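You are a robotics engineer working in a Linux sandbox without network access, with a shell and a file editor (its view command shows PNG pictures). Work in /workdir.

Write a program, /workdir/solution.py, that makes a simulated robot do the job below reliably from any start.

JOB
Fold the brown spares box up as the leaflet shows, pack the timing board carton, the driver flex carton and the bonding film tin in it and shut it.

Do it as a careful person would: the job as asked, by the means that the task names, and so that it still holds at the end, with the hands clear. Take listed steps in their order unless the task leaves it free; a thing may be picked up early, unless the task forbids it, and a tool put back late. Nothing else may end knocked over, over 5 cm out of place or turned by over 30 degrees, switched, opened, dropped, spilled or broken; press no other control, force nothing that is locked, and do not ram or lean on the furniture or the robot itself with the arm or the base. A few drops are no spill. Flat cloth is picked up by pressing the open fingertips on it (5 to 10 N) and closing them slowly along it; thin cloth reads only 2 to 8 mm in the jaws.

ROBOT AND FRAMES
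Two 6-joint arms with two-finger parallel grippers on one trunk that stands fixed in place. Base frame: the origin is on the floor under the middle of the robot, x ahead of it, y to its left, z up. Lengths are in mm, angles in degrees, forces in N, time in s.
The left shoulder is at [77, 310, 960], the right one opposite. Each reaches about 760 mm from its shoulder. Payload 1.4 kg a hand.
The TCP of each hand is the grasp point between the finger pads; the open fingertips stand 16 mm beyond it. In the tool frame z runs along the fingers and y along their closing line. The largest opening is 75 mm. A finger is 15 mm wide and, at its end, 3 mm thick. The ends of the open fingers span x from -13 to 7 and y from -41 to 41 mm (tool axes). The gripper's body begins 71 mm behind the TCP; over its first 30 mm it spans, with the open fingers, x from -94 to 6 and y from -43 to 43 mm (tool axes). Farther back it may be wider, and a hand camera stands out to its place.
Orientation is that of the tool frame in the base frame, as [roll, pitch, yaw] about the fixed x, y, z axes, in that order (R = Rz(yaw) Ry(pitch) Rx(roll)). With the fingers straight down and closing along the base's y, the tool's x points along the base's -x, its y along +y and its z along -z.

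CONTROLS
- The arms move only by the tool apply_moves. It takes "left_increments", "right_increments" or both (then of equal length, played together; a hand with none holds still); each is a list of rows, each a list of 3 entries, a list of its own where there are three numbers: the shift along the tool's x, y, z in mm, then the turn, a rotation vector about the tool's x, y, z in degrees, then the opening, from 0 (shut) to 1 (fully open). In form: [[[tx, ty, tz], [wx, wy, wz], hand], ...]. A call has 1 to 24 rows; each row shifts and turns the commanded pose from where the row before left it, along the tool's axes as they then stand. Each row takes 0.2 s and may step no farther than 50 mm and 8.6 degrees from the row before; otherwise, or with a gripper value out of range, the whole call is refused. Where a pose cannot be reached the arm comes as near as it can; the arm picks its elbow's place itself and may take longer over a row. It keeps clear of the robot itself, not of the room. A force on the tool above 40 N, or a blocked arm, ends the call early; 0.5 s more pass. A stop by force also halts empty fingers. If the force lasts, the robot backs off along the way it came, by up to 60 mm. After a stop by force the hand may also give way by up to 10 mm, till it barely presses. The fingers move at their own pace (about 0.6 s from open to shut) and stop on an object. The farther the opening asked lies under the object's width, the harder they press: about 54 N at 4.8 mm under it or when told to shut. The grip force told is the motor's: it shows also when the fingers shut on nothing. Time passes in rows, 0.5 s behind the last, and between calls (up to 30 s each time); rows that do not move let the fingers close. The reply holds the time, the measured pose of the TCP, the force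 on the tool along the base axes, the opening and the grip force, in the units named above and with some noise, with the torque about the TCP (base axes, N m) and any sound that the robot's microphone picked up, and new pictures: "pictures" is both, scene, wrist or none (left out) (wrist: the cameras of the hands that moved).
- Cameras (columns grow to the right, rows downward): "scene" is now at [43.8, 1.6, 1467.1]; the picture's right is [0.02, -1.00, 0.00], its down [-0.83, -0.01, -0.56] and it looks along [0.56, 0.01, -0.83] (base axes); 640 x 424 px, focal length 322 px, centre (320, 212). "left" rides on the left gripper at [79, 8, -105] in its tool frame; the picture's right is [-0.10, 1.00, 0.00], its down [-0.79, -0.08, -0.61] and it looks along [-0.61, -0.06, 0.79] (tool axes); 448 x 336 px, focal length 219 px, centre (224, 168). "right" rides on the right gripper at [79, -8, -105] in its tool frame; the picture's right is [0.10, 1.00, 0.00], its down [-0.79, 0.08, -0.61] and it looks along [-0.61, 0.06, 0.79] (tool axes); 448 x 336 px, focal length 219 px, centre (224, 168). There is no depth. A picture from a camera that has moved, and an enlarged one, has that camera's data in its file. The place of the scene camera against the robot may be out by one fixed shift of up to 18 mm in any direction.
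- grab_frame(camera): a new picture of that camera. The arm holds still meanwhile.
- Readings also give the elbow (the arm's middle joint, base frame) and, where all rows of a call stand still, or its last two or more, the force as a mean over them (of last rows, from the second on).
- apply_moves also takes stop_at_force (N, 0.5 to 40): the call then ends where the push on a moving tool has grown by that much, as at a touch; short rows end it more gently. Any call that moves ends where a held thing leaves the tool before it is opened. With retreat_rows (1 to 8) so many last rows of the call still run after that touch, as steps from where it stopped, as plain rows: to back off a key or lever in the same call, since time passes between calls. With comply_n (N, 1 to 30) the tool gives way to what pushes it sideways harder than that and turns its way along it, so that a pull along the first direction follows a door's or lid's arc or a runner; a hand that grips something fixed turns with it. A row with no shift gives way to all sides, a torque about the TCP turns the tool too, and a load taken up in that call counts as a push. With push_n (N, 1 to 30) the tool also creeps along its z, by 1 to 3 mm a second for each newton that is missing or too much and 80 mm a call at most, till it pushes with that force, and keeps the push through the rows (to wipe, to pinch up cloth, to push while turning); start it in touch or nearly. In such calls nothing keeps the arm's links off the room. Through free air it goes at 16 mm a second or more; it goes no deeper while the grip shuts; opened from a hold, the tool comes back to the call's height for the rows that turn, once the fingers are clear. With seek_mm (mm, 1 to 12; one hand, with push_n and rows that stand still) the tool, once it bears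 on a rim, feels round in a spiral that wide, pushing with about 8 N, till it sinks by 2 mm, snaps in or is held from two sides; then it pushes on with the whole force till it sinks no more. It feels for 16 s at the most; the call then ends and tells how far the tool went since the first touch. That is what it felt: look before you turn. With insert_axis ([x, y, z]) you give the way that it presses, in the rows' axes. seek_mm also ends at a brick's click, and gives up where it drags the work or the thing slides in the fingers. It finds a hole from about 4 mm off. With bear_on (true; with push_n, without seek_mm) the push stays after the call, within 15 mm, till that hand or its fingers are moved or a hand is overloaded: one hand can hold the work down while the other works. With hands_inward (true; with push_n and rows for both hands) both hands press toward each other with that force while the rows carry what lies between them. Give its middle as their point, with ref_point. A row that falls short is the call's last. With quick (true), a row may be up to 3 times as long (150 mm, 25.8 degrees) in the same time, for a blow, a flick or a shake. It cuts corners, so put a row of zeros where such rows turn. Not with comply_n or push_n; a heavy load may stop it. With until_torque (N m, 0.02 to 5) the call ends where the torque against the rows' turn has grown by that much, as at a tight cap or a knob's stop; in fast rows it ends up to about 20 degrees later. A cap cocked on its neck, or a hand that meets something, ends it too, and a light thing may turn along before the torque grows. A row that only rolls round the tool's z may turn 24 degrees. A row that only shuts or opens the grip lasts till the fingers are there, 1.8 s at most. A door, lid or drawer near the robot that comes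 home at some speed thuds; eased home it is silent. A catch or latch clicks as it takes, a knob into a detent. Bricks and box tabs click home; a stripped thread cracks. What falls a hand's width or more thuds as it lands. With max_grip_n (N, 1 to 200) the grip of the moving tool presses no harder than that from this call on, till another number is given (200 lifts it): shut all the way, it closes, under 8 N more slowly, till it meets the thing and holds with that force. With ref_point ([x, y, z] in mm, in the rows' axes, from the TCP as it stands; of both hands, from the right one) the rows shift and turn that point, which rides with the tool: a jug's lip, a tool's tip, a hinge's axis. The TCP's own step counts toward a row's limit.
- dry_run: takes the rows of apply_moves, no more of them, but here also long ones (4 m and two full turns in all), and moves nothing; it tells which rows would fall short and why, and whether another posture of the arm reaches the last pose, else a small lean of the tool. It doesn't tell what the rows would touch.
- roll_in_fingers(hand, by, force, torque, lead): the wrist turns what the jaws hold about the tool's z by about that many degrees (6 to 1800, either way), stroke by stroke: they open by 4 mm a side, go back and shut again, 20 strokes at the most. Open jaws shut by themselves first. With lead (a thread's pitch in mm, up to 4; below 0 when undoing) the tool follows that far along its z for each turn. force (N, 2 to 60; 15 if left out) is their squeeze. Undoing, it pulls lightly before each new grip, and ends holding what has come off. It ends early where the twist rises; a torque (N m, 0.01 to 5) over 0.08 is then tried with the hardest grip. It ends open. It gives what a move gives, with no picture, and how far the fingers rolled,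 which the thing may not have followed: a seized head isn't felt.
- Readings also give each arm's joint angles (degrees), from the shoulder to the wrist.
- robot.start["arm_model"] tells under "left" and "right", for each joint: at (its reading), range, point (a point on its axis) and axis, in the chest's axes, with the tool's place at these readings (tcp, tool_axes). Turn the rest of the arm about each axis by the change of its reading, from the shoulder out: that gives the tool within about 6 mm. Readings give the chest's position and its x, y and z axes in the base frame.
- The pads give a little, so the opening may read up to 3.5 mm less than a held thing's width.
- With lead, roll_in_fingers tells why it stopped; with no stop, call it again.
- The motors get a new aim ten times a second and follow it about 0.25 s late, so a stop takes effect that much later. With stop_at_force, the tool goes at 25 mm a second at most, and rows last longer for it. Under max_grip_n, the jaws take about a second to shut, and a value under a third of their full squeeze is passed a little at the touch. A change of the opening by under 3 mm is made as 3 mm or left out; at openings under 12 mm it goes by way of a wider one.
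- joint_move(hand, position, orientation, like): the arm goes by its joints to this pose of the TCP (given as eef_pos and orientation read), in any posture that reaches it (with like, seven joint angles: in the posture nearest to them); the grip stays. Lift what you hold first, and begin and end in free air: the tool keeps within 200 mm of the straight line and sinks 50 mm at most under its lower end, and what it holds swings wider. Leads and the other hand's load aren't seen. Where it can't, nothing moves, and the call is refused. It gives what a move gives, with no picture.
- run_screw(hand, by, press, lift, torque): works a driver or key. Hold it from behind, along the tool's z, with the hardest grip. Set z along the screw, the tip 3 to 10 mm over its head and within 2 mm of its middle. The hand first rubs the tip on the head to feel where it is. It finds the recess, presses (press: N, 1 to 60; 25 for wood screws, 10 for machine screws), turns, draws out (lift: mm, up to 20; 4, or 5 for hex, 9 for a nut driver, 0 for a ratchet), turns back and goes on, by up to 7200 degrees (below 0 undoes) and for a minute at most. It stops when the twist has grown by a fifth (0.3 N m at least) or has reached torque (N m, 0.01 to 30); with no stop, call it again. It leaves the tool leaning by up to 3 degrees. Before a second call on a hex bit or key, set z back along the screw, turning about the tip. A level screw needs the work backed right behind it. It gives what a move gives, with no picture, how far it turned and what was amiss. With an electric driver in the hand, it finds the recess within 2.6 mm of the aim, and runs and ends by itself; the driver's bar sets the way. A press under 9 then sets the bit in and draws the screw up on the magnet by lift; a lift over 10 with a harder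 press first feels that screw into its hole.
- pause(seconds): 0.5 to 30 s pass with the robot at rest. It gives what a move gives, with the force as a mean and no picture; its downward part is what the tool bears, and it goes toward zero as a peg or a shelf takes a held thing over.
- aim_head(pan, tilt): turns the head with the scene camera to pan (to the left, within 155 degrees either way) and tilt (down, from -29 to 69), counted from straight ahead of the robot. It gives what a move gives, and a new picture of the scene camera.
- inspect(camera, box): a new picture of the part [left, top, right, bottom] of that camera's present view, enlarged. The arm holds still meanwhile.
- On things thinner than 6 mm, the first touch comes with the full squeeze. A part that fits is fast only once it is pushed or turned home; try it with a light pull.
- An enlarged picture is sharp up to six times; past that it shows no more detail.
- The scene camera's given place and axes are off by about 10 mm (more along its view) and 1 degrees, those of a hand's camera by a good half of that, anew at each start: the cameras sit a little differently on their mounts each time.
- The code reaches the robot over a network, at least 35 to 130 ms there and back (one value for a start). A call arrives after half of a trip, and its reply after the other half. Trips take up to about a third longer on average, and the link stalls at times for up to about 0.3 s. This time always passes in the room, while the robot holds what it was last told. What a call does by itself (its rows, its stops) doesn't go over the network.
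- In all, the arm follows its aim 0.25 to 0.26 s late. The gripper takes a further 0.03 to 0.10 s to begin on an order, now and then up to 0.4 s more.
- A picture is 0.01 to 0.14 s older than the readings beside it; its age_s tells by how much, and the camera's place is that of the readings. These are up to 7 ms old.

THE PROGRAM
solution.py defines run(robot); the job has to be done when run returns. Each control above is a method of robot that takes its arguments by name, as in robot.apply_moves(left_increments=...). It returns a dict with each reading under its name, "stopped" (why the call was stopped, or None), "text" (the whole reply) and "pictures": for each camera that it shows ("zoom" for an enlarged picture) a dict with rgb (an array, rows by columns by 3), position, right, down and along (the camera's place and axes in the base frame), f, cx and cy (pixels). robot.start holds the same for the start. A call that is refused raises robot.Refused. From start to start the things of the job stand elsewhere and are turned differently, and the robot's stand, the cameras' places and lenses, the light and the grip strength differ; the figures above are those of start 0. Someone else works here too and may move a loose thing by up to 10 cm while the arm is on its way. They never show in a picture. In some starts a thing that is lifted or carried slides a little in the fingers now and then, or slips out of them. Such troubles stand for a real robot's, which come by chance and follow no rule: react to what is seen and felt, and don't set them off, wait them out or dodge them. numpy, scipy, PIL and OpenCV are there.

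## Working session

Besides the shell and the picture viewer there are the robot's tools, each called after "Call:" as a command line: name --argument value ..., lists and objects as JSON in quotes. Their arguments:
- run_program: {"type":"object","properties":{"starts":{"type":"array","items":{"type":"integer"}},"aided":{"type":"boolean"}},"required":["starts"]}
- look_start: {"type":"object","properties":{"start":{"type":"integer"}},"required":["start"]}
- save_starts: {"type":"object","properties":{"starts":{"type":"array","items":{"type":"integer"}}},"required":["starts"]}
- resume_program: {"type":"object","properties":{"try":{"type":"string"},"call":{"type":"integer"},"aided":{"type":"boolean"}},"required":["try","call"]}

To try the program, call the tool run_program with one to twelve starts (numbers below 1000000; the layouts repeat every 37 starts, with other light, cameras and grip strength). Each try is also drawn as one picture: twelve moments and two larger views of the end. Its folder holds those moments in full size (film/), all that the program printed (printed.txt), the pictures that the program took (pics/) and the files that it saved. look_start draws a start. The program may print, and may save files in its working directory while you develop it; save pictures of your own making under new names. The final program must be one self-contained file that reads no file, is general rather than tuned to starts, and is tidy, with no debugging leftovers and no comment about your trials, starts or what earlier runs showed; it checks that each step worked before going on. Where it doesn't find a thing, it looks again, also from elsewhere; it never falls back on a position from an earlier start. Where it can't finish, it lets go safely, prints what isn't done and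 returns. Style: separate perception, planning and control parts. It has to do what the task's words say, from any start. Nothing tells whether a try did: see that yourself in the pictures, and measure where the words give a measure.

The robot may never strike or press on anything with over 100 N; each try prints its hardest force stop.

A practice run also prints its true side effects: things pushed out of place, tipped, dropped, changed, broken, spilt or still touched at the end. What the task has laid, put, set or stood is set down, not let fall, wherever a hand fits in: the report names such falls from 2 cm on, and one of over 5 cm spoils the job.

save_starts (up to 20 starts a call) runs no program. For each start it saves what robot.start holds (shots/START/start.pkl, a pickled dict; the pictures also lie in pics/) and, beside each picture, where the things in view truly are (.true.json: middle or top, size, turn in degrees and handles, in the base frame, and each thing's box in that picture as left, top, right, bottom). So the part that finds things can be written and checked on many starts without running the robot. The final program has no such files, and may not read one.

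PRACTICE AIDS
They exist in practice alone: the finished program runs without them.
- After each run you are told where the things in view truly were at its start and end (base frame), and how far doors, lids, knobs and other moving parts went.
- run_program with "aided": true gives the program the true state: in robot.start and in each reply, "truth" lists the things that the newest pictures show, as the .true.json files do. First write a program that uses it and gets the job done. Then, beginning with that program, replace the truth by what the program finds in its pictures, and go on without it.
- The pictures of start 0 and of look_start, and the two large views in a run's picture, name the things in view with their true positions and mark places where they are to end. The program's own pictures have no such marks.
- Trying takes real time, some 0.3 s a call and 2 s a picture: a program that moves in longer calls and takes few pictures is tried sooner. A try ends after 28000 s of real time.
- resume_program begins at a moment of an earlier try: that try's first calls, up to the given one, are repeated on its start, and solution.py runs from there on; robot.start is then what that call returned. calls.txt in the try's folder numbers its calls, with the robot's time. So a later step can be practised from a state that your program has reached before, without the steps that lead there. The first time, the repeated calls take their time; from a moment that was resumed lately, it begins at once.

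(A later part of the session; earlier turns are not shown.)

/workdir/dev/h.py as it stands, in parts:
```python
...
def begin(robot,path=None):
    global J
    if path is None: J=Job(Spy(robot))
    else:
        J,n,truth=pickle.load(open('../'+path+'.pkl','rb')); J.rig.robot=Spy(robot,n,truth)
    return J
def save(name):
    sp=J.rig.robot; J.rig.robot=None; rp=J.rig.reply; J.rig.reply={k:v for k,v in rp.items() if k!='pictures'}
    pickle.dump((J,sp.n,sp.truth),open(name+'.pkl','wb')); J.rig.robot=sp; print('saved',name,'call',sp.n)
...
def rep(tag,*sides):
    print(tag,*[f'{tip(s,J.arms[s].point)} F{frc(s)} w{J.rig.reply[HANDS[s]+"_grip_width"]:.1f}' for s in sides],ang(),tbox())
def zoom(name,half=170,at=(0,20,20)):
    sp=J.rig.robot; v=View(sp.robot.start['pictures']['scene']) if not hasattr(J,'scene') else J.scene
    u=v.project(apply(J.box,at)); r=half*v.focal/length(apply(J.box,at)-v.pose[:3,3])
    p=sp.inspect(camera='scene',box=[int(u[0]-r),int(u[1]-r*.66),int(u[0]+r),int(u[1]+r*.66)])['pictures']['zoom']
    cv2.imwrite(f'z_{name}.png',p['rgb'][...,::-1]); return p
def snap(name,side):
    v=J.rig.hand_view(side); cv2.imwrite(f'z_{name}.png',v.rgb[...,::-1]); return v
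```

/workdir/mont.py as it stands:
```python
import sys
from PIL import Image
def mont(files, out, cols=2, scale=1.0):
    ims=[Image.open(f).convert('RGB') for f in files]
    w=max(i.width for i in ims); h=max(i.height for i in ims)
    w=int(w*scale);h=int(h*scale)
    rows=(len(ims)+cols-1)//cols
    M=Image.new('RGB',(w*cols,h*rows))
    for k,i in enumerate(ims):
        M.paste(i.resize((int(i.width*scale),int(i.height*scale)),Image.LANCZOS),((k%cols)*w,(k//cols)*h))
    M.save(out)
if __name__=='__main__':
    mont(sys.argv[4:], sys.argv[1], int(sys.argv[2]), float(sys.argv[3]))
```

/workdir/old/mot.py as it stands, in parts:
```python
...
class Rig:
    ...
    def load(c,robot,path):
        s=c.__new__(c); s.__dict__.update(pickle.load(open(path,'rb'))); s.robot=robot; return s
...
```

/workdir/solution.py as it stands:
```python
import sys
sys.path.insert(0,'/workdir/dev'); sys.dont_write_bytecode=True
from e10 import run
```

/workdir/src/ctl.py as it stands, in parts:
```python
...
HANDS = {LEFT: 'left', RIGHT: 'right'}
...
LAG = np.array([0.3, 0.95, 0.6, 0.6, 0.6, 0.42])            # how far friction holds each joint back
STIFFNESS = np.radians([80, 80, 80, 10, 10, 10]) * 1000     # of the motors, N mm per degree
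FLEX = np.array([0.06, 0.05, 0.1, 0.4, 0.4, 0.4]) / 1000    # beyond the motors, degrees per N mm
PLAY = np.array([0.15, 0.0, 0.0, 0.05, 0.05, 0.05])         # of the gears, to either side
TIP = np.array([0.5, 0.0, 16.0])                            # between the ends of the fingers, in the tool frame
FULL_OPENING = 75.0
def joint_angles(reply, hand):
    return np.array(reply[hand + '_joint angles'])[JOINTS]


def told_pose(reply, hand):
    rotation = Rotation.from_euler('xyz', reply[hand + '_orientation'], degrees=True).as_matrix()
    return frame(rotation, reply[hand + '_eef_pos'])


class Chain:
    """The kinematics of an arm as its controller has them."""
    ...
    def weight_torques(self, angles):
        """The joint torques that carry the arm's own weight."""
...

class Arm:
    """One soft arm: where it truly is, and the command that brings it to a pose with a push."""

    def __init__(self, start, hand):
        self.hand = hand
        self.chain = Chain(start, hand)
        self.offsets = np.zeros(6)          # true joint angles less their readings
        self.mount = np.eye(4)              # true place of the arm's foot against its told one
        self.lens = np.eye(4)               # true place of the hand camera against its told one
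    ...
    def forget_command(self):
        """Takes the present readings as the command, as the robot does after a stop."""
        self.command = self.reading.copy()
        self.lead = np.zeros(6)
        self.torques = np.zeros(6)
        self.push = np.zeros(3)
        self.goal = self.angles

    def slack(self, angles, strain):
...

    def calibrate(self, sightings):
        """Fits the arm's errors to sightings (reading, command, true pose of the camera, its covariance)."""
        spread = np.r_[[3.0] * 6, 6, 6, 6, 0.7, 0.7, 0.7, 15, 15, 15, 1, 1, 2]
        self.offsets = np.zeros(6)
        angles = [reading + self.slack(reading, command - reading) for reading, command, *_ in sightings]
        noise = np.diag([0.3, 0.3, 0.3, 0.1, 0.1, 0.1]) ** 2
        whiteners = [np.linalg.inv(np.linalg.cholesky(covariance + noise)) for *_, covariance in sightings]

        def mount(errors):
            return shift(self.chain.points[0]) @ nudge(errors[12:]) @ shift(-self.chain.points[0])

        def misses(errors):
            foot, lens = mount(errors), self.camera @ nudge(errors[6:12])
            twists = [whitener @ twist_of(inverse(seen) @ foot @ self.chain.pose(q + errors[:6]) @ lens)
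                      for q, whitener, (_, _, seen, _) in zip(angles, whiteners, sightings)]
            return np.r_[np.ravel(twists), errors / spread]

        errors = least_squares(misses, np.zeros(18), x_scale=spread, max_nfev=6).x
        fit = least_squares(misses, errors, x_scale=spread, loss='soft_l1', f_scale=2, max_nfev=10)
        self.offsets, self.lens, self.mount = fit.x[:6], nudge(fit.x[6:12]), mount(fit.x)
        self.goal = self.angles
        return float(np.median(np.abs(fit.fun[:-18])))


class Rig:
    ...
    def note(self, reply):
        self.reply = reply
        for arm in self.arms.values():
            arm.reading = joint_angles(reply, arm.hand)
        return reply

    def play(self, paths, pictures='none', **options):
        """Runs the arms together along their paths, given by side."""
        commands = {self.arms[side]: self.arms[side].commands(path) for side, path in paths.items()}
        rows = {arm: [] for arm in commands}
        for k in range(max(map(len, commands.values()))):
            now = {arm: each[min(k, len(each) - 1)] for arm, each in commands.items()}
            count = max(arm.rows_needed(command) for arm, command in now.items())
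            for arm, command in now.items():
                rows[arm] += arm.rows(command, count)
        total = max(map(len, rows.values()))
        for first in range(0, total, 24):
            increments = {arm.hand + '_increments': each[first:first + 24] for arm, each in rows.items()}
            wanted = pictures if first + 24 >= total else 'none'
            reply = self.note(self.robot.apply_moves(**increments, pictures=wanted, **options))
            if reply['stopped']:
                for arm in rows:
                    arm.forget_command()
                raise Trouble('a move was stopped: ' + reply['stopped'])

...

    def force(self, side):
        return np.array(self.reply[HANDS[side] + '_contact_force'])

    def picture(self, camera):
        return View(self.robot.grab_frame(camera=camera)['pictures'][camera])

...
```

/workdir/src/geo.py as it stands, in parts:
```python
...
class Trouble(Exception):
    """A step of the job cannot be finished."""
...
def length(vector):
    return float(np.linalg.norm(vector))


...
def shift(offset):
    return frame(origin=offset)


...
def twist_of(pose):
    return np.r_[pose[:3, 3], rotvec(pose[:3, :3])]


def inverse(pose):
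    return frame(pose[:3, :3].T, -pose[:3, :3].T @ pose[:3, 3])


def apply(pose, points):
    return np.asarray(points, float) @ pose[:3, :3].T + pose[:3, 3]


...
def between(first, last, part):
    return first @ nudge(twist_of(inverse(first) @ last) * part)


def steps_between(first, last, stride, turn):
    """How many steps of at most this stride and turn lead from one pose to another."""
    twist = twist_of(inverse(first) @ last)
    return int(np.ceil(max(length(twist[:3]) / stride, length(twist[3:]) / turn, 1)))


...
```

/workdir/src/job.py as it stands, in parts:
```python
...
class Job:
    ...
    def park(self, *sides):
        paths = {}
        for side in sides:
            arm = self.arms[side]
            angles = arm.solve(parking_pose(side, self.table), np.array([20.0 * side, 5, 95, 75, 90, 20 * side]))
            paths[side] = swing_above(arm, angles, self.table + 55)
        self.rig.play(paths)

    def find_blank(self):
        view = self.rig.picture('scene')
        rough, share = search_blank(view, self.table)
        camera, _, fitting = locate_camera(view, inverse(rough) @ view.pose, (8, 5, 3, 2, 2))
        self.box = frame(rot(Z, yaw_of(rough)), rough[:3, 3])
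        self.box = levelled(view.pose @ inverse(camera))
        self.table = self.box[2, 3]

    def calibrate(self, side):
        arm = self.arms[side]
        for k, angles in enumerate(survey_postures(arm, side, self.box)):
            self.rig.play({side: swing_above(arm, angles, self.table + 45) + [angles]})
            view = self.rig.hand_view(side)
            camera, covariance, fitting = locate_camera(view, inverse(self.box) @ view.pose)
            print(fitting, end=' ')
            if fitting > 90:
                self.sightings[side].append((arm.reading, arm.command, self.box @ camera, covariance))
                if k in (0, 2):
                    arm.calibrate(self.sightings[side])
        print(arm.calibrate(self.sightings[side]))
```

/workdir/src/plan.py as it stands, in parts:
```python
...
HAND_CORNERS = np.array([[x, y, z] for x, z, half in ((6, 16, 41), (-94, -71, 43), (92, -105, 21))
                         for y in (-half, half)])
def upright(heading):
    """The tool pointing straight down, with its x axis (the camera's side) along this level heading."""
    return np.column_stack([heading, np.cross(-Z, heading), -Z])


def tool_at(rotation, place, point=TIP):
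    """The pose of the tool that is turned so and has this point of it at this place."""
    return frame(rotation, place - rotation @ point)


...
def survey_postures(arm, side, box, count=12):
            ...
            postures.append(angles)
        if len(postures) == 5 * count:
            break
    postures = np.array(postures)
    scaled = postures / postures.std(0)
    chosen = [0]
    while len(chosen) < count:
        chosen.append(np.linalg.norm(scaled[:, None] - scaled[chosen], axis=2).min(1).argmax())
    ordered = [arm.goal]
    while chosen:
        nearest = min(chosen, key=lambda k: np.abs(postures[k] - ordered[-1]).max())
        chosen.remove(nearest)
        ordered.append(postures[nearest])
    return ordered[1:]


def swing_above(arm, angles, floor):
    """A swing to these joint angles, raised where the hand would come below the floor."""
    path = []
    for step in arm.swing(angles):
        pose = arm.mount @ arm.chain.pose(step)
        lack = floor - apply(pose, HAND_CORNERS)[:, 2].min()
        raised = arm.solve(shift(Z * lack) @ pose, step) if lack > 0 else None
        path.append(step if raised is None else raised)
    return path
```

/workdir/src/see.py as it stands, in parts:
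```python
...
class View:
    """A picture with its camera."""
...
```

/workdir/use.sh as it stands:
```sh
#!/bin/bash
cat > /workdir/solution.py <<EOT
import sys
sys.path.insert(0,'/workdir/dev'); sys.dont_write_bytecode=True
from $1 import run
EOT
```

Call:
resume_program --try "runs/016_start12" --call 54 --aided true

```text
start 12: the program ran to its end; ended at 108 s after 17 calls; force stops 0; side effects: spares is still touched; spares left side is still touched; picture: runs/017_start12/film.png
truly, at the start (base frame, mm): brown spares box middle [407.0, 56.0, 741.0], turned -94.0 degrees; timing board carton middle [461.0, 271.0, 749.0], turned -92.0 degrees; brown spares box inside top [408.0, 56.0, 743.0], turned -94.0 degrees; driver flex carton middle [341.0, -255.0, 749.0], turned -70.0 degrees; bonding film tin middle [511.0, -257.0, 749.0], turned -98.0 degrees; brown spares box front wall middle [315.0, 63.0, 741.0], turned to -0.0 degrees (shut 90.0, open 0.0); brown spares box wall top middle [289.0, 65.0, 741.0], turned to -0.0 degrees (shut 90.0, open 0.0); brown spares box inner wall middle [264.0, 66.0, 741.0], turned to 0.0 degrees (shut 90.0, open 0.0); brown spares box left front ear middle [321.0, 172.0, 741.0], turned to -0.0 degrees (shut 90.0, open 0.0); brown spares box left side middle [415.0, 165.0, 741.0], turned to 0.0 degrees (shut 90.0, open 0.0); brown spares box right front ear middle [304.0, -46.0, 741.0], turned to -0.0 degrees (shut 90.0, open 0.0); brown spares box right side middle [398.0, -53.0, 741.0], turned to 0.0 degrees (shut 90.0, open 0.0); brown spares box back wall middle [498.0, 49.0, 741.0], turned to -0.0 degrees (shut 90.0, open 0.0); brown spares box left back ear middle [506.0, 158.0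, 741.0], turned to 0.0 degrees (shut 90.0, open 0.0); brown spares box right back ear middle [489.0, -60.0, 741.0], turned to 0.0 degrees (shut 90.0, open 0.0); brown spares box lid middle [584.0, 43.0, 741.0], turned to 0.0 degrees (shut 90.0, open 0.0)
truly, at the end (base frame, mm): brown spares box middle [407.0, 56.0, 741.0], turned -94.0 degrees; timing board carton middle [461.0, 271.0, 749.0], turned -92.0 degrees; brown spares box inside top [408.0, 56.0, 743.0], turned -94.0 degrees; driver flex carton middle [341.0, -255.0, 749.0], turned -70.0 degrees; bonding film tin middle [511.0, -257.0, 749.0], turned -98.0 degrees; brown spares box left side middle [414.0, 159.0, 757.0], turned to 44.0 degrees (shut 90.0, open 0.0); brown spares box left front ear middle [320.0, 166.0, 757.0], turned to 0.0 degrees (shut 90.0, open 0.0); brown spares box left back ear middle [505.0, 152.0, 757.0], turned to 0.1 degrees (shut 90.0, open 0.0); brown spares box front wall middle [315.0, 63.0, 742.0], turned to 0.0 degrees (shut 90.0, open 0.0); brown spares box back wall middle [498.0, 50.0, 741.0], turned to 0.2 degrees (shut 90.0, open 0.0); brown spares box wall top middle [289.0, 65.0, 742.0], turned to 0.0 degrees (shut 90.0, open 0.0); brown spares box inner wall middle [264.0, 67.0, 742.0], turned to 0.0 degrees (shut 90.0, open 0.0); brown spares box left lid wing middle [595.0, 141.0, 742.0], turned to -0.0 degrees (shut 90.0, open 0.0); brown spares box right side middle [398.0, -52.0, 742.0], turned to 0.0 degrees (shut 90.0, open 0.0); brown spares box lid middle [584.0, 43.0, 742.0], turned to -0.0 degrees (shut 90.0, open 0.0); brown spares box right front ear middle [304.0, -45.0, 742.0], turned to -0.0 degrees (shut 90.0, open 0.0)
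truly, parts that move: brown spares box front wall turns from 90 (shut) to 0 (open) degrees: -0 at the start, -0 to -0 on the way, 0 at the end; brown spares box wall top turns from 90 (shut) to 0 (open) degrees: -0 at the start, -0 to -0 on the way, 0 at the end; brown spares box inner wall turns from 90 (shut) to 0 (open) degrees: 0 at the start, 0 to 0 on the way, 0 at the end; brown spares box left front ear turns from 90 (shut) to 0 (open) degrees: -0 at the start, -0 to -0 on the way, 0 at the end; brown spares box left side turns from 90 (shut) to 0 (open) degrees: 0 at the start, 0 to 44 on the way, 44 at the end; brown spares box right front ear turns from 90 (shut) to 0 (open) degrees: -0 at the start, -0 to -0 on the way, -0 at the end; brown spares box right side turns from 90 (shut) to 0 (open) degrees: 0 at the start, 0 to 0 on the way, 0 at the end; brown spares box back wall turns from 90 (shut) to 0 (open) degrees: -0 at the start, -0 to 0.2 on the way, 0.2 at the end
above [-94.6  -2.2   6.6] F[-0.   0.3 -0.7] w75.0  [407.  56. 741. -94.   0.]
0 [-94.6  -2.2   6.6] [-94.6  -2.2   6.6]
touch [-94.7  -2.5   1. ] F[ 0.7  0.4 -0.8] w75.0  [407.  56. 741. -94.   0.]
15 [-85.9  -0.5   2.1] F[ -1.4  -1.  -20.4] w75.0  [407.  56. 741. -94.   0.]
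28 [-64.9  -4.1   0.6] F[ -0.7  -0.1 -31.2] w75.0  [407.  56. 741. -94.   0.]
saved a call 61
squeezed [-65.   -4.7   0.2] F[ -0.3  -0.7 -31.4] w73.2  [407.  56. 741. -94.   0.]
8.0
2 [-54.5  -1.6   2.9] F[  1.1   1.  -29. ] w72.9 Lside=5 [407.  56. 741. -94.   0.]
6 [-54.9  -2.1   2.1] F[  1.2   2.3 -30.2] w72.6 Lside=12 [407.  56. 741. -94.   0.]
10 [-55.   -2.6   2.5] F[  1.1   2.  -29.1] w72.0 Lside=17 [407.  56. 741. -94.   0.]
14 [-54.2  -1.6   3.8] F[  0.2   0.6 -29.8] w71.1 Lside=24 [407.  56. 741. -94.   0.]
18 [-55.1  -1.4   3.5] F[  1.5   1.9 -28.7] w69.9 Lside=31 [407.  56. 741. -94.   0.]
22 [-52.5  -2.2   3.6] F[  0.1   1.5 -28.7] w68.1 Lside=38 [407.  56. 741. -94.   0.]
26 [-55.   -2.2   2.5] F[ -0.    1.6 -29. ] w63.6 Lside=44 [407.  56. 741. -94.   0.]
  !! 71  ['4.87 times; it has an f, cx and cy of its own: ']
saved b call 71
```

```bash
cd /workdir; python3 mont.py tmp/a.png 2 1.0 runs/017_start12/z_*.png
```

```text
(no output)
```

View /workdir/tmp/a.png

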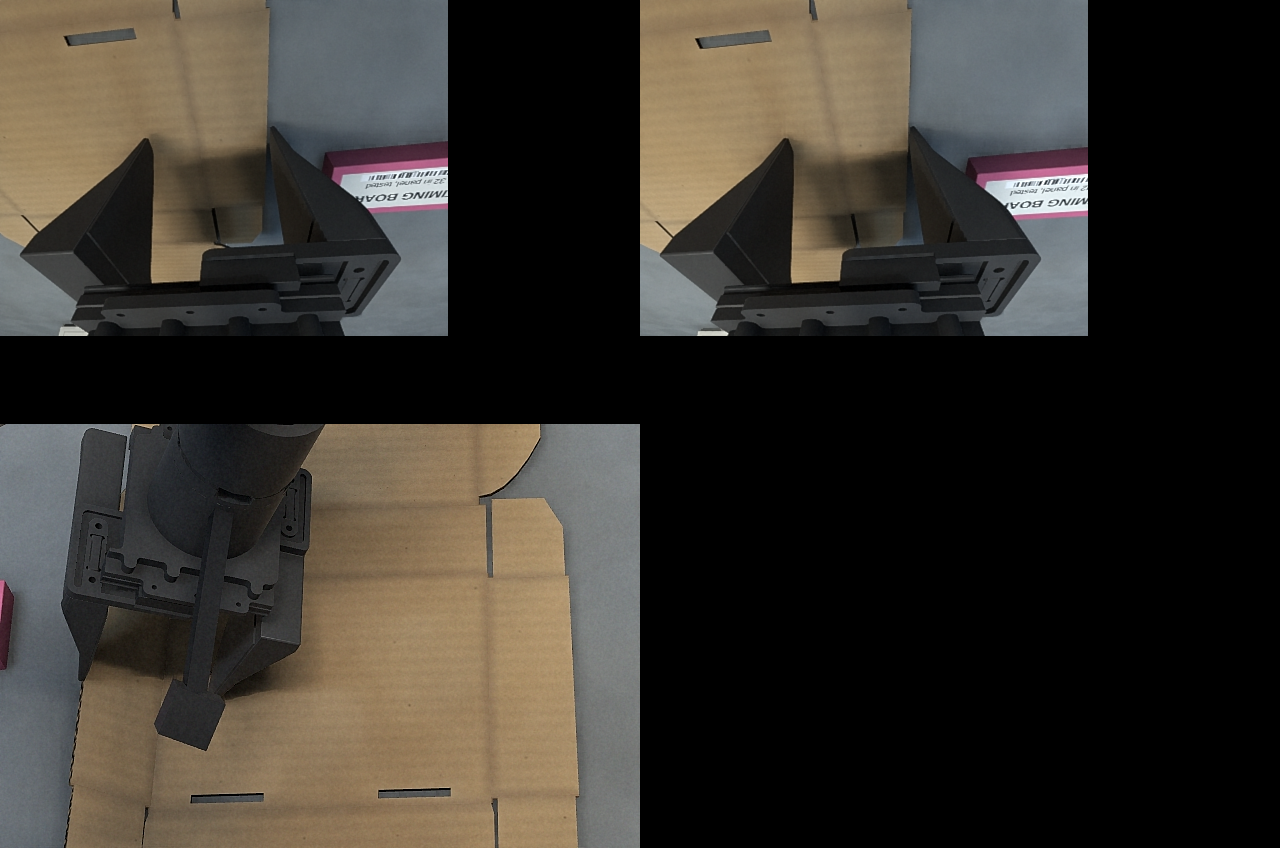

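```bash
cd /workdir/runs/017_start12; cat > /workdir/dev/t8.py <<'E'
import sys; sys.path.insert(0,'/workdir/dev')
from h import *
np.set_printoptions(precision=2)
for p in ('016_start12','016_start14'):
    J,n,t=pickle.load(open(f'../{p}/cal.pkl','rb'))
    for s in (-1,1):
        a=J.arms[s]; S=J.sightings[s]; print(p,s)
        for i,(r,c,*_) in enumerate(S):
            if i: print(c-r,np.round(r-S[i-1][0]),a.chain.weight_torques(r)[1:4]/1000)
E
python3 /workdir/dev/t8.py
```

```text
016_start12 -1
[ 0.31 -0.87  0.54 -0.45  0.6   0.62] [ 33. -11.  17.  -5.  24.   1.] [-7.13 -4.76 -0.35]
[ 0.3  -0.75  0.63 -0.58  0.41 -0.33] [ 16. -10.  21. -25.  17. -23.] [-5.53 -4.53 -0.7 ]
[-0.15  1.09 -1.12  0.9   0.53  0.79] [ -3.  28. -42.  35.  11.  20.] [-9.49 -4.72 -0.17]
[ 0.09  0.63 -0.2   0.23 -0.65 -0.3 ] [-11.  11. -19.  10. -30.  -9.] [-10.95  -4.97  -0.14]
[ 0.06  0.9  -0.64  0.68 -0.56 -0.58] [-27.   6. -13.  20. -22. -27.] [-11.36  -4.77   0.2 ]
[0.18 0.52 0.01 0.02 0.84 0.48] [ 34.  18. -32.   7.  50.  35.] [-12.91  -5.04   0.02]
[ 0.17 -0.74  0.51 -0.42 -0.28  0.77] [-25. -58.  93. -57. -33.  91.] [-6.54 -4.82 -0.55]
[-0.13  0.42 -0.15  0.57 -0.41  0.6 ] [-13.  26. -30.   7. -20.   4.] [-10.06  -4.9   -0.45]
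[0.29 0.52 0.15 0.05 0.52 0.38] [  8.  16. -31.  48.  19.   1.] [-11.36  -4.53   0.39]
[ 0.3   0.69 -0.73  0.62  0.8   0.65] [ 22.   0. -14.   4.  24.  20.] [-11.82  -4.96   0.11]
[ 0.48 -1.17  0.96 -0.7   0.46  0.62] [  4. -24.  46. -31.   9.  19.] [-9.1  -4.81 -0.14]
016_start12 1
[ 0.14 -0.59 -0.66 -0.14  0.78 -0.59] [ 22.  -7.  13. -11.  30. -14.] [-12.02  -5.3   -0.26]
[ 0.21 -1.25  0.35 -0.3   0.57  0.5 ] [  7. -17.  34. -35.   7.  25.] [-10.29  -5.4   -0.71]
[-0.13  0.88 -0.92  0.55 -0.72  0.64] [-19.   3.  -2.   8. -30.  11.] [-10.38  -5.16  -0.49]
[ 0.08  1.07 -1.27  0.78  0.56  0.28] [ 22.  17. -32.  11.  41.  15.] [-12.5   -5.6   -0.59]
[-0.13  1.25 -1.1   0.97 -0.73 -0.45] [ -6.  11. -24.  32.  -3. -13.] [-12.84  -5.14  -0.09]
[-0.14 -1.47  0.68 -0.8  -0.47  0.65] [-10.  -5.  13. -16. -35.  36.] [-12.77  -5.35  -0.3 ]
[-0.04 -0.94  0.19 -0.18  0.55  0.59] [-15. -23.  47. -34.   7.  54.] [-10.33  -5.1   -0.61]
[ 0.25 -1.3   1.15 -0.1   0.65  0.51] [ 26. -11.   8.   5.  24.  15.] [-9.08 -5.18 -0.57]
[-0.1   0.88 -0.49  0.34 -0.74  0.38] [ -9.  16. -27.  26.  -8.   1.] [-10.91  -5.1   -0.17]
[-0.11 -0.89  0.45 -0.43 -0.67 -0.47] [-12. -24.  44. -36. -25. -18.] [-7.61 -4.7  -0.53]
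[ 0.25 -1.09  0.33  0.    0.52 -0.51] [  6.  -4.  11. -27.   9. -44.] [-7.06 -4.75 -0.96]
016_start14 -1
[-0.13 -0.79  0.52 -1.04  0.54  0.25] [ 30.  -2.   9. -15.  22.  10.] [-9.67 -5.   -0.57]
[-0.29 -0.49  0.52 -0.9  -0.43 -0.37] [-16. -20.  24.  -2. -11. -17.] [-6.76 -4.78 -0.53]
[-0.23  1.06 -0.51 -0.23  0.37 -0.79] [ 30.  -0.  10. -21.  26. -16.] [-6.47 -4.53 -0.8 ]
[ 0.15  0.84 -0.82  0.53  0.43  0.24] [  1.  26. -42.  35.  14.  22.] [-10.13  -4.85  -0.31]
[-0.45  1.22 -1.28  0.88 -0.6  -0.39] [-10.  15. -28.  18. -29.  -8.] [-11.92  -5.14  -0.21]
[-0.09  0.92 -0.78  0.62 -0.57 -0.18] [-19.   7. -18.  24. -18.  -1.] [-12.29  -4.93   0.14]
[-0.12  0.51 -0.01 -0.25  0.56  0.06] [21.  8. -8.  1. 48. 35.] [-12.75  -4.88   0.18]
[-0.24 -0.79 -0.44 -0.24 -0.7   0.55] [-27.  -8.  14. -14. -36.  63.] [-12.46  -5.06  -0.06]
[-0.25 -1.44  0.46 -0.53  0.45  0.04] [ 28. -25.  39. -19.  33.  46.] [-9.95 -4.92 -0.25]
[-0.34 -1.    0.67 -0.99 -0.69 -0.36] [-27.  -6.  17. -27. -41. -45.] [-9.08 -4.81 -0.61]
[-0.34 -0.64  0.54 -1.1   0.21  0.09] [ 21. -14.  24. -25.  21.  26.] [-7.05 -4.59 -0.99]
016_start14 1
[-0.01 -1.06 -0.17 -0.31  0.85  0.15] [ 12.  -7.  16. -16.  23.  20.] [-12.21  -5.15  -0.18]
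[ 0.12 -0.65 -0.31  0.85  0.66  0.83] [17. -4.  2.  5. 25.  3.] [-11.85  -5.08  -0.09]
[-0.26 -1.09  0.29 -0.54 -0.35  0.46] [ -8.  -9.  17. -33. -12.  17.] [-11.47  -5.53  -0.72]
[ 0.17 -0.13  0.81 -0.45  0.51  0.41] [  4.  30. -57.  33.  13.  25.] [-13.69  -5.57  -0.57]
[-0.2  -0.93  0.05 -0.28 -0.45  0.41] [-28. -22.  46.  -7. -45.  39.] [-11.72  -5.05  -0.14]
[-0.24 -0.95  1.02 -1.47  0.46  0.68] [ -0. -21.  36. -26.   4.  35.] [-9.25 -4.87 -0.47]
[ 0.12  0.7  -0.08 -1.07  0.83 -0.3 ] [ 16.  11. -17. -11.  15.  -8.] [-11.2   -5.55  -0.9 ]
[ 0.36 -0.78  0.35 -0.02  0.69  0.7 ] [13. -8. 12.  7. 29. 13.] [-9.89 -5.14 -0.65]
[-0.33  1.73 -1.86  1.54 -0.51  0.46] [ -5.  18. -39.  32. -13.   4.] [-12.06  -5.4   -0.37]
[-0.22  2.02 -3.28  2.04 -0.59 -0.44] [-18.  22. -28.  10. -31.  -9.] [-13.42  -5.33  -0.26]
[-0.12 -0.99  0.69 -0.76  0.66 -0.26] [ -0. -47.  85. -67.   8. -44.] [-8.72 -4.92 -0.93]
```

```bash
cd /workdir/src
python3 - <<'E'
s=open('ctl.py').read()
i=s.index('class Arm:'); k=s.index('    def calibrate(self')
s=s[:i]+'''class Step:
    """What an arm is to do at one moment. What is left out stays as it was."""

    def __init__(self, pose=None, opening=None, push=None, point=None, angles=None):
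        self.pose = pose            # of the tool
        self.opening = opening      # of the fingers
        self.push = push            # the force with which the tool is to push
        self.point = point          # the point of the tool that pushes
        self.angles = angles        # of the joints, worked out from the pose

    def towards(self, other, part, angles):
        """The step that lies this part of the way to another one."""
        def blend(mine, its):
            return mine if its is None else mine + (np.asarray(its, float) - mine) * part
        return Step(None, blend(self.opening, other.opening), blend(self.push, other.push),
                    blend(self.point, other.point), angles)


class Arm:
    """One soft arm: where it truly is, and the command that brings it to a pose with a push."""

    def __init__(self, start, hand):
        self.hand = hand
        self.chain = Chain(start, hand)
        self.camera = inverse(told_pose(start, hand)) @ View(start['pictures'][hand]).pose
        self.offsets = np.zeros(6)          # true joint angles less their readings
        self.mount = np.eye(4)              # true place of the arm's foot against its told one
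        self.lens = np.eye(4)               # true place of the hand camera against its told one
        self.reading = joint_angles(start, hand)
        self.goal = Step(opening=start[hand + '_grip_width'], point=TIP)
        self.forget_command()

    def forget_command(self):
        """Takes the present readings as the command, as the robot does after a stop."""
        self.command = self.reading.copy()
        self.lead = np.zeros(6)             # against the friction
        self.trim = np.zeros(6)             # against the error that was left
        self.goal.push = np.zeros(3)
        self.goal.angles = self.angles

    def slack(self, angles, strain):
        """How far the links lie beyond the readings when the command leads these by the strain."""
        friction = np.clip(strain, -LAG, LAG)
        torques = self.chain.weight_torques(angles) + STIFFNESS * (strain - friction)
        return self.offsets - FLEX * torques - PLAY * friction / LAG

    @property
    def angles(self):
        return self.reading + self.slack(self.reading, self.command - self.reading)

    @property
    def pose(self):
        return self.pose_at(self.angles)

    @property
    def aim(self):
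        return self.pose_at(self.goal.angles)

    @property
    def miss(self):
        """How far the pushing point is from its goal."""
        return apply(self.pose, self.goal.point) - apply(self.aim, self.goal.point)

    def pose_at(self, angles):
        return self.mount @ self.chain.pose(angles)

    def solve(self, pose, near=None):
        return self.chain.solve(inverse(self.mount) @ pose, self.goal.angles if near is None else near)

    def line(self, steps, stride=20.0, turn=5.0, rise=4.0, last=None):
        """A path along straight lines through the steps, by at most this stride, turn and rise of force a row."""
        path = [last or self.goal]
        for step in steps:
            first = path[-1]
            start = self.pose_at(first.angles)
            end = start if step.pose is None else step.pose
            count = steps_between(start, end, stride, turn)
            if step.push is not None:
                count = max(count, int(np.ceil(length(step.push - first.push) / rise)))
            for k in range(1, count + 1):
                angles = self.solve(between(start, end, k / count), path[-1].angles)
                if angles is None:
                    raise Trouble(f'the {self.hand} hand cannot reach {end[:3, 3].round()}')
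                path.append(first.towards(step, k / count, angles))
        return path[1:]

    def swing(self, angles, opening=None):
        """A path on which the joint angles change evenly."""
        change = angles - self.goal.angles
        count = int(np.abs(change).max() / 6) + 1
        return [self.goal.towards(Step(opening=opening), 1, self.goal.angles + change * k / count)
                for k in range(1, count + 1)]

    def command_for(self, step):
        """The command for the next step: it leads by the friction and by the push."""
        change = step.angles - self.goal.angles
        self.lead = np.clip(self.lead + 6 * change, -LAG, LAG)
        self.trim *= 0.97 ** np.abs(change).max()
        self.goal = step
        strain = self.lead + self.trim + self.chain.torques(step.angles, step.point, step.push) / STIFFNESS
        command = step.angles - self.slack(step.angles, strain) + strain
        return np.clip(command, self.chain.low + 0.1, self.chain.high - 0.1)

    def correct(self):
        """Changes lead and trim so that each joint makes up what it still lacks."""
        lack = self.goal.angles - self.angles
        lacking = np.abs(lack) > 0.06
        sliding = np.sign(lack) * self.lead > 0.5 * LAG
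        self.trim += np.where(lacking & sliding, lack, 0)
        self.lead = np.where(lacking & ~sliding, np.sign(lack) * LAG, self.lead)

    def rows_needed(self, command):
        return steps_between(self.chain.pose(self.command), self.chain.pose(command), 44, 7.6)

    def rows(self, command, count):
        """That many rows of apply_moves, which lead to the command."""
        poses = [self.chain.pose(self.command + (command - self.command) * k / count) for k in range(count + 1)]
        self.command = command
        twists = [twist_of(inverse(first) @ last) for first, last in zip(poses, poses[1:])]
        opening = float(np.clip(self.goal.opening / FULL_OPENING, 0, 1))
        return [[twist[:3].tolist(), twist[3:].tolist(), opening] for twist in twists]

'''+s[k:]
s=s.replace("        self.goal = self.angles\n        return float","        self.goal.angles = self.angles\n        return float")
i=s.index("    def play(self"); k=s.index("    def force(self")
s=s[:i]+'''    def synchronise(self, side):
        """Makes the robot's command and the one kept here the same, by a move to a stated pose."""
        arm = self.arms[side]
        pose = arm.chain.pose(arm.command)
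        orientation = Rotation.from_matrix(pose[:3, :3]).as_euler('xyz', degrees=True)
        self.note(self.robot.joint_move(hand=arm.hand, position=pose[:3, 3].tolist(), orientation=orientation.tolist(),
                                        like=np.insert(arm.command, 2, 0).tolist()))

    def play(self, paths, **options):
        """Runs the arms together along their paths, given by side."""
        rows = {self.arms[side]: [] for side in paths}
        for k in range(max(map(len, paths.values()))):
            commands = {arm: arm.command_for(path[min(k, len(path) - 1)]) for arm, path in zip(rows, paths.values())}
            count = max(arm.rows_needed(command) for arm, command in commands.items())
            for arm, command in commands.items():
                rows[arm] += arm.rows(command, count)
        for first in range(0, max(map(len, rows.values())), 24):
            increments = {arm.hand + '_increments': each[first:first + 24] for arm, each in rows.items()}
            reply = self.note(self.robot.apply_moves(**increments, **options))
            if reply['stopped']:
                for arm in rows:
                    arm.forget_command()
                raise Trouble('a move was stopped: ' + reply['stopped'])

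    def move(self, side, *steps, stride=20.0, turn=5.0, **options):
        self.play({side: self.arms[side].line(steps, stride, turn)}, **options)

    def settle(self, *sides, within=0.7):
        """Corrects the commands till the hands, in free air, are at their goals."""
        for _ in range(4):
            astray = [side for side in sides if length(self.arms[side].miss) > within]
            if not astray:
                return
            for side in astray:
                self.arms[side].correct()
            self.play({side: [self.arms[side].goal] for side in astray})

    def width(self, side):
        return self.reply[HANDS[side] + '_grip_width']

'''+s[k:]
open('ctl.py','w').write(s)
s=open('plan.py').read()
i=s.index('def swing_above')
s=s[:i]+'''def swing_above(arm, angles, floor, opening=None):
    """A swing to these joint angles, raised where the hand would come below the floor."""
    path = arm.swing(angles, opening)
    for step in path[:-1]:
        pose = arm.pose_at(step.angles)
        lack = floor - apply(pose, HAND_CORNERS)[:, 2].min()
        raised = arm.solve(shift(Z * lack) @ pose, step.angles) if lack > 0 else None
        if raised is not None:
            step.angles = raised
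    return path
'''
s=s.replace("ordered = [arm.goal]","ordered = [arm.goal.angles]")
open('plan.py','w').write(s)
s=open('job.py').read()
s=s.replace("self.rig.play({side: swing_above(arm, angles, self.table + 45) + [angles]})","path = swing_above(arm, angles, self.table + 45)\n            self.rig.play({side: path + path[-1:]})")
s=s.replace("            print(fitting, end=' ')\n","")
open('job.py','w').write(s)
E
cd ../dev; sed -i 's/J.arms\[s\].point/J.arms[s].goal.point/' h.py
cat > e9.py <<'E'
from h import *
def run(robot):
    j=begin(robot); t=time.time(); g=j.rig
    j.park(LEFT,RIGHT); g.synchronise(LEFT); g.synchronise(RIGHT); j.scene=j.rig.picture('scene'); j.find_blank()
    for s in (LEFT,RIGHT):
        j.calibrate(s); j.park(s); a=j.arms[s]
    save('cal')
    B=j.box; Rb=B[:3,:3]; s=LEFT; a=j.arms[s]; delta=27.5
    place=np.array([s*(86.5-delta),0,CARD])
    def st(tilt,w,F,dz=0,bias=0):
        pt=np.array([.5,s*w/2,16]); return Step(B@tool_at(rot(Y,-s*tilt)@upright(-Y),place+Z*dz,pt),None,-Z*F,pt-[0,s*bias,0])
    g.play({s:swing_above(a,a.solve(st(-2,75,0,60).pose),j.table+50,75)})
    g.move(s,st(-2,75,0,7),stride=10); print(a.miss); g.settle(s); rep('above',s); print(a.miss)
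    g.move(s,st(-2,75,4,0,30),st(-2,75,28,0,8),stride=3); rep('28',s)
    g.move(s,Step(opening=62),max_grip_n=13); rep('sq',s)
    g.move(s,st(8,72,28),st(26,63,26),turn=3); rep('up',s); save('up')
    for th,tau in ((60,30),(80,35),(100,40),(120,45),(135,47),(145,55)):
        w=delta*cos(tau)+45.2*cos(th-tau)+1.35*sin(th-tau)-1.35*sin(tau)
        x=st(tau,w,14); x.opening=w
        g.move(s,x,turn=3,max_grip_n=20); rep((th,round(w)),s)
    zoom('over');snap('over',s)
    for k in range(3):
        x=st(45,66,14); x.opening=66; g.move(s,x,turn=2); rep('open',s)
        x=st(55,w,14); x.opening=w; g.move(s,x,turn=2); rep('again',s)
    save('b')
E
cd ..; ./use.sh e9
```

```text
(no output)
```

Call:
run_program --starts '[12]' --aided true

```text
start 12: the program crashed; ended at 96 s after 64 calls; force stops 1, the hardest at 40 N; side effects: none; picture: runs/018_start12/film.png
truly, at the start (base frame, mm): brown spares box middle [407.0, 56.0, 741.0], turned -94.0 degrees; timing board carton middle [461.0, 271.0, 749.0], turned -92.0 degrees; brown spares box inside top [408.0, 56.0, 743.0], turned -94.0 degrees; driver flex carton middle [341.0, -255.0, 749.0], turned -70.0 degrees; bonding film tin middle [511.0, -257.0, 749.0], turned -98.0 degrees; brown spares box front wall middle [315.0, 63.0, 741.0], turned to -0.0 degrees (shut 90.0, open 0.0); brown spares box wall top middle [289.0, 65.0, 741.0], turned to -0.0 degrees (shut 90.0, open 0.0); brown spares box inner wall middle [264.0, 66.0, 741.0], turned to 0.0 degrees (shut 90.0, open 0.0); brown spares box left front ear middle [321.0, 172.0, 741.0], turned to -0.0 degrees (shut 90.0, open 0.0); brown spares box left side middle [415.0, 165.0, 741.0], turned to 0.0 degrees (shut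 90.0, open 0.0); brown spares box right front ear middle [304.0, -46.0, 741.0], turned to -0.0 degrees (shut 90.0, open 0.0); brown spares box right side middle [398.0, -53.0, 741.0], turned to 0.0 degrees (shut 90.0, open 0.0); brown spares box back wall middle [498.0, 49.0, 741.0], turned to -0.0 degrees (shut 90.0, open 0.0); brown spares box left back ear middle [506.0, 158.0, 741.0], turned to 0.0 degrees (shut 90.0, open 0.0); brown spares box right back ear middle [489.0, -60.0, 741.0], turned to 0.0 degrees (shut 90.0, open 0.0); brown spares box lid middle [584.0, 43.0, 741.0], turned to 0.0 degrees (shut 90.0, open 0.0)
truly, at the end (base frame, mm): brown spares box middle [405.0, 53.0, 742.0], turned -94.0 degrees; timing board carton middle [461.0, 271.0, 749.0], turned -92.0 degrees; brown spares box inside top [407.0, 53.0, 743.0], turned -94.0 degrees; driver flex carton middle [341.0, -255.0, 749.0], turned -70.0 degrees; bonding film tin middle [511.0, -257.0, 749.0], turned -98.0 degrees; brown spares box left side middle [412.0, 162.0, 742.0], turned to 0.3 degrees (shut 90.0, open 0.0); brown spares box left front ear middle [318.0, 168.0, 742.0], turned to 0.0 degrees (shut 90.0, open 0.0); brown spares box left back ear middle [503.0, 156.0, 742.0], turned to 0.1 degrees (shut 90.0, open 0.0); brown spares box front wall middle [314.0, 59.0, 742.0], turned to 0.0 degrees (shut 90.0, open 0.0); brown spares box back wall middle [497.0, 48.0, 742.0], turned to -0.0 degrees (shut 90.0, open 0.0); brown spares box wall top middle [288.0, 61.0, 742.0], turned to 0.0 degrees (shut 90.0, open 0.0); brown spares box inner wall middle [263.0, 62.0, 742.0], turned to 0.0 degrees (shut 90.0, open 0.0); brown spares box left lid wing middle [592.0, 141.0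, 741.0], turned to 0.0 degrees (shut 90.0, open 0.0); brown spares box right side middle [399.0, -56.0, 742.0], turned to 0.0 degrees (shut 90.0, open 0.0); brown spares box lid middle [583.0, 42.0, 741.0], turned to 0.0 degrees (shut 90.0, open 0.0); brown spares box right front ear middle [305.0, -50.0, 742.0], turned to 0.0 degrees (shut 90.0, open 0.0)
truly, parts that move: brown spares box front wall turns from 90 (shut) to 0 (open) degrees: -0 at the start, -0 to -0 on the way, 0 at the end; brown spares box wall top turns from 90 (shut) to 0 (open) degrees: -0 at the start, -0 to -0 on the way, 0 at the end; brown spares box inner wall turns from 90 (shut) to 0 (open) degrees: 0 at the start, 0 to 0 on the way, 0 at the end; brown spares box left front ear turns from 90 (shut) to 0 (open) degrees: -0 at the start, -0 to -0 on the way, 0 at the end; brown spares box left side turns from 90 (shut) to 0 (open) degrees: 0 at the start, 0 to 0.3 on the way, 0.3 at the end; brown spares box right front ear turns from 90 (shut) to 0 (open) degrees: -0 at the start, -0 to -0 on the way, 0 at the end; brown spares box right side turns from 90 (shut) to 0 (open) degrees: 0 at the start, 0 to 0 on the way, 0 at the end; brown spares box back wall turns from 90 (shut) to 0 (open) degrees: -0 at the start, -0 to 0.1 on the way, -0 at the end
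0.6535911332363471
0.5594027368786838
saved cal call 56
[-2.2 -3.  -1.3]
above [-58.5  -3.9   8.2] F[ 0.   1.8 -1.4] w75.0  [407.  56. 741. -94.   0.]
[-3.9 -0.1 -1.5]
28 [-67.7  -5.7  -0.4] F[ -0.2   0.8 -31.2] w75.0  [407.  56. 741. -94.   0.]
  !! 64 stopped in row 1 (left hand): the force on the tool passed its limit at 40 N (the readings are from after the stop); the commanded pose is now the measured one ['stopped in row 1 (left hand): the force on the tool passed its limit at 40 N (the readings are from after the stop); the commanded pose is now the measured one']
Traceback (most recent call last):
  File "/workdir/dev/e9.py", line 15, in run
    g.move(s,Step(opening=62),max_grip_n=13); rep('sq',s)
    ~~~~~~^^^^^^^^^^^^^^^^^^^^^^^^^^^^^^^^^^
  File "/workdir/src/ctl.py", line 264, in move
    self.play({side: self.arms[side].line(steps, stride, turn)}, **options)
    ~~~~~~~~~^^^^^^^^^^^^^^^^^^^^^^^^^^^^^^^^^^^^^^^^^^^^^^^^^^^^^^^^^^^^^^
  File "/workdir/src/ctl.py", line 261, in play
    raise Trouble('a move was stopped: ' + reply['stopped'])
geo.Trouble: a move was stopped: stopped in row 1 (left hand): the force on the tool passed its limit at 40 N (the readings are from after the stop); the commanded pose is now the measured one
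```

```bash
cd /workdir/dev; cat > e11.py <<'E'
from h import *
def run(robot):
    j=begin(robot,'018_start12/cal'); g=j.rig; B=j.box; s=LEFT; a=j.arms[s]
    g.play({s:swing_above(a,a.solve(B@tool_at(upright(-Y),np.array([-90,0,90.]))),j.table+50,75)})
    c0=a.command.copy(); D=[]
    for d in list(np.arange(0,2.1,.25))+list(np.arange(1.75,-2.1,-.25))+list(np.arange(-1.75,1.1,.25))+[1,1,1,-1,-1,-1,2,2,2]:
        c=c0+d*np.array([.5,1,1,1,1,1]); rows=a.rows(c,a.rows_needed(c)); g.note(g.robot.apply_moves(left_increments=rows))
        D.append(np.r_[d,a.reading-c0,c-a.reading,g.force(s)])
    np.savetxt('d.txt',D,fmt='%6.2f')
E
cd ..; ./use.sh e11
```

```text
(no output)
```

Call:
resume_program --try "runs/018_start12" --call 56

```text
start 12: the program ran to its end; ended at 126 s after 47 calls; force stops 0; side effects: none; picture: runs/019_start12/film.png
truly, at the start (base frame, mm): brown spares box middle [407.0, 56.0, 741.0], turned -94.0 degrees; timing board carton middle [461.0, 271.0, 749.0], turned -92.0 degrees; brown spares box inside top [408.0, 56.0, 743.0], turned -94.0 degrees; driver flex carton middle [341.0, -255.0, 749.0], turned -70.0 degrees; bonding film tin middle [511.0, -257.0, 749.0], turned -98.0 degrees; brown spares box front wall middle [315.0, 63.0, 741.0], turned to -0.0 degrees (shut 90.0, open 0.0); brown spares box wall top middle [289.0, 65.0, 741.0], turned to -0.0 degrees (shut 90.0, open 0.0); brown spares box inner wall middle [264.0, 66.0, 741.0], turned to 0.0 degrees (shut 90.0, open 0.0); brown spares box left front ear middle [321.0, 172.0, 741.0], turned to -0.0 degrees (shut 90.0, open 0.0); brown spares box left side middle [415.0, 165.0, 741.0], turned to 0.0 degrees (shut 90.0, open 0.0);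 brown spares box right front ear middle [304.0, -46.0, 741.0], turned to -0.0 degrees (shut 90.0, open 0.0); brown spares box right side middle [398.0, -53.0, 741.0], turned to 0.0 degrees (shut 90.0, open 0.0); brown spares box back wall middle [498.0, 49.0, 741.0], turned to -0.0 degrees (shut 90.0, open 0.0); brown spares box left back ear middle [506.0, 158.0, 741.0], turned to 0.0 degrees (shut 90.0, open 0.0); brown spares box right back ear middle [489.0, -60.0, 741.0], turned to 0.0 degrees (shut 90.0, open 0.0); brown spares box lid middle [584.0, 43.0, 741.0], turned to 0.0 degrees (shut 90.0, open 0.0)
truly, at the end (base frame, mm): brown spares box middle [407.0, 56.0, 741.0], turned -94.0 degrees; timing board carton middle [461.0, 271.0, 749.0], turned -92.0 degrees; brown spares box inside top [408.0, 56.0, 743.0], turned -94.0 degrees; driver flex carton middle [341.0, -255.0, 749.0], turned -70.0 degrees; bonding film tin middle [511.0, -257.0, 749.0], turned -98.0 degrees; brown spares box left side middle [415.0, 165.0, 741.0], turned to 0.0 degrees (shut 90.0, open 0.0); brown spares box left front ear middle [321.0, 172.0, 741.0], turned to -0.0 degrees (shut 90.0, open 0.0); brown spares box left back ear middle [506.0, 158.0, 741.0], turned to 0.0 degrees (shut 90.0, open 0.0); brown spares box front wall middle [315.0, 63.0, 741.0], turned to -0.0 degrees (shut 90.0, open 0.0); brown spares box wall top middle [289.0, 65.0, 741.0], turned to -0.0 degrees (shut 90.0, open 0.0); brown spares box back wall middle [498.0, 49.0, 741.0], turned to -0.0 degrees (shut 90.0, open 0.0); brown spares box inner wall middle [264.0, 66.0, 741.0], turned to 0.0 degrees (shut 90.0, open 0.0); brown spares box left lid wing middle [594.0, 141.0, 741.0], turned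 to 0.0 degrees (shut 90.0, open 0.0); brown spares box right side middle [398.0, -53.0, 741.0], turned to 0.0 degrees (shut 90.0, open 0.0); brown spares box right front ear middle [304.0, -46.0, 741.0], turned to -0.0 degrees (shut 90.0, open 0.0); brown spares box lid middle [584.0, 43.0, 741.0], turned to 0.0 degrees (shut 90.0, open 0.0)
truly, parts that move: brown spares box front wall turns from 90 (shut) to 0 (open) degrees: -0 at the start, -0 to -0 on the way, -0 at the end; brown spares box wall top turns from 90 (shut) to 0 (open) degrees: -0 at the start, -0 to -0 on the way, -0 at the end; brown spares box inner wall turns from 90 (shut) to 0 (open) degrees: 0 at the start, 0 to 0 on the way, 0 at the end; brown spares box left front ear turns from 90 (shut) to 0 (open) degrees: -0 at the start, -0 to -0 on the way, -0 at the end; brown spares box left side turns from 90 (shut) to 0 (open) degrees: 0 at the start, 0 to 0 on the way, 0 at the end; brown spares box right front ear turns from 90 (shut) to 0 (open) degrees: -0 at the start, -0 to -0 on the way, -0 at the end; brown spares box right side turns from 90 (shut) to 0 (open) degrees: 0 at the start, 0 to 0 on the way, 0 at the end; brown spares box back wall turns from 90 (shut) to 0 (open) degrees: -0 at the start, -0 to -0 on the way, -0 at the end
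```

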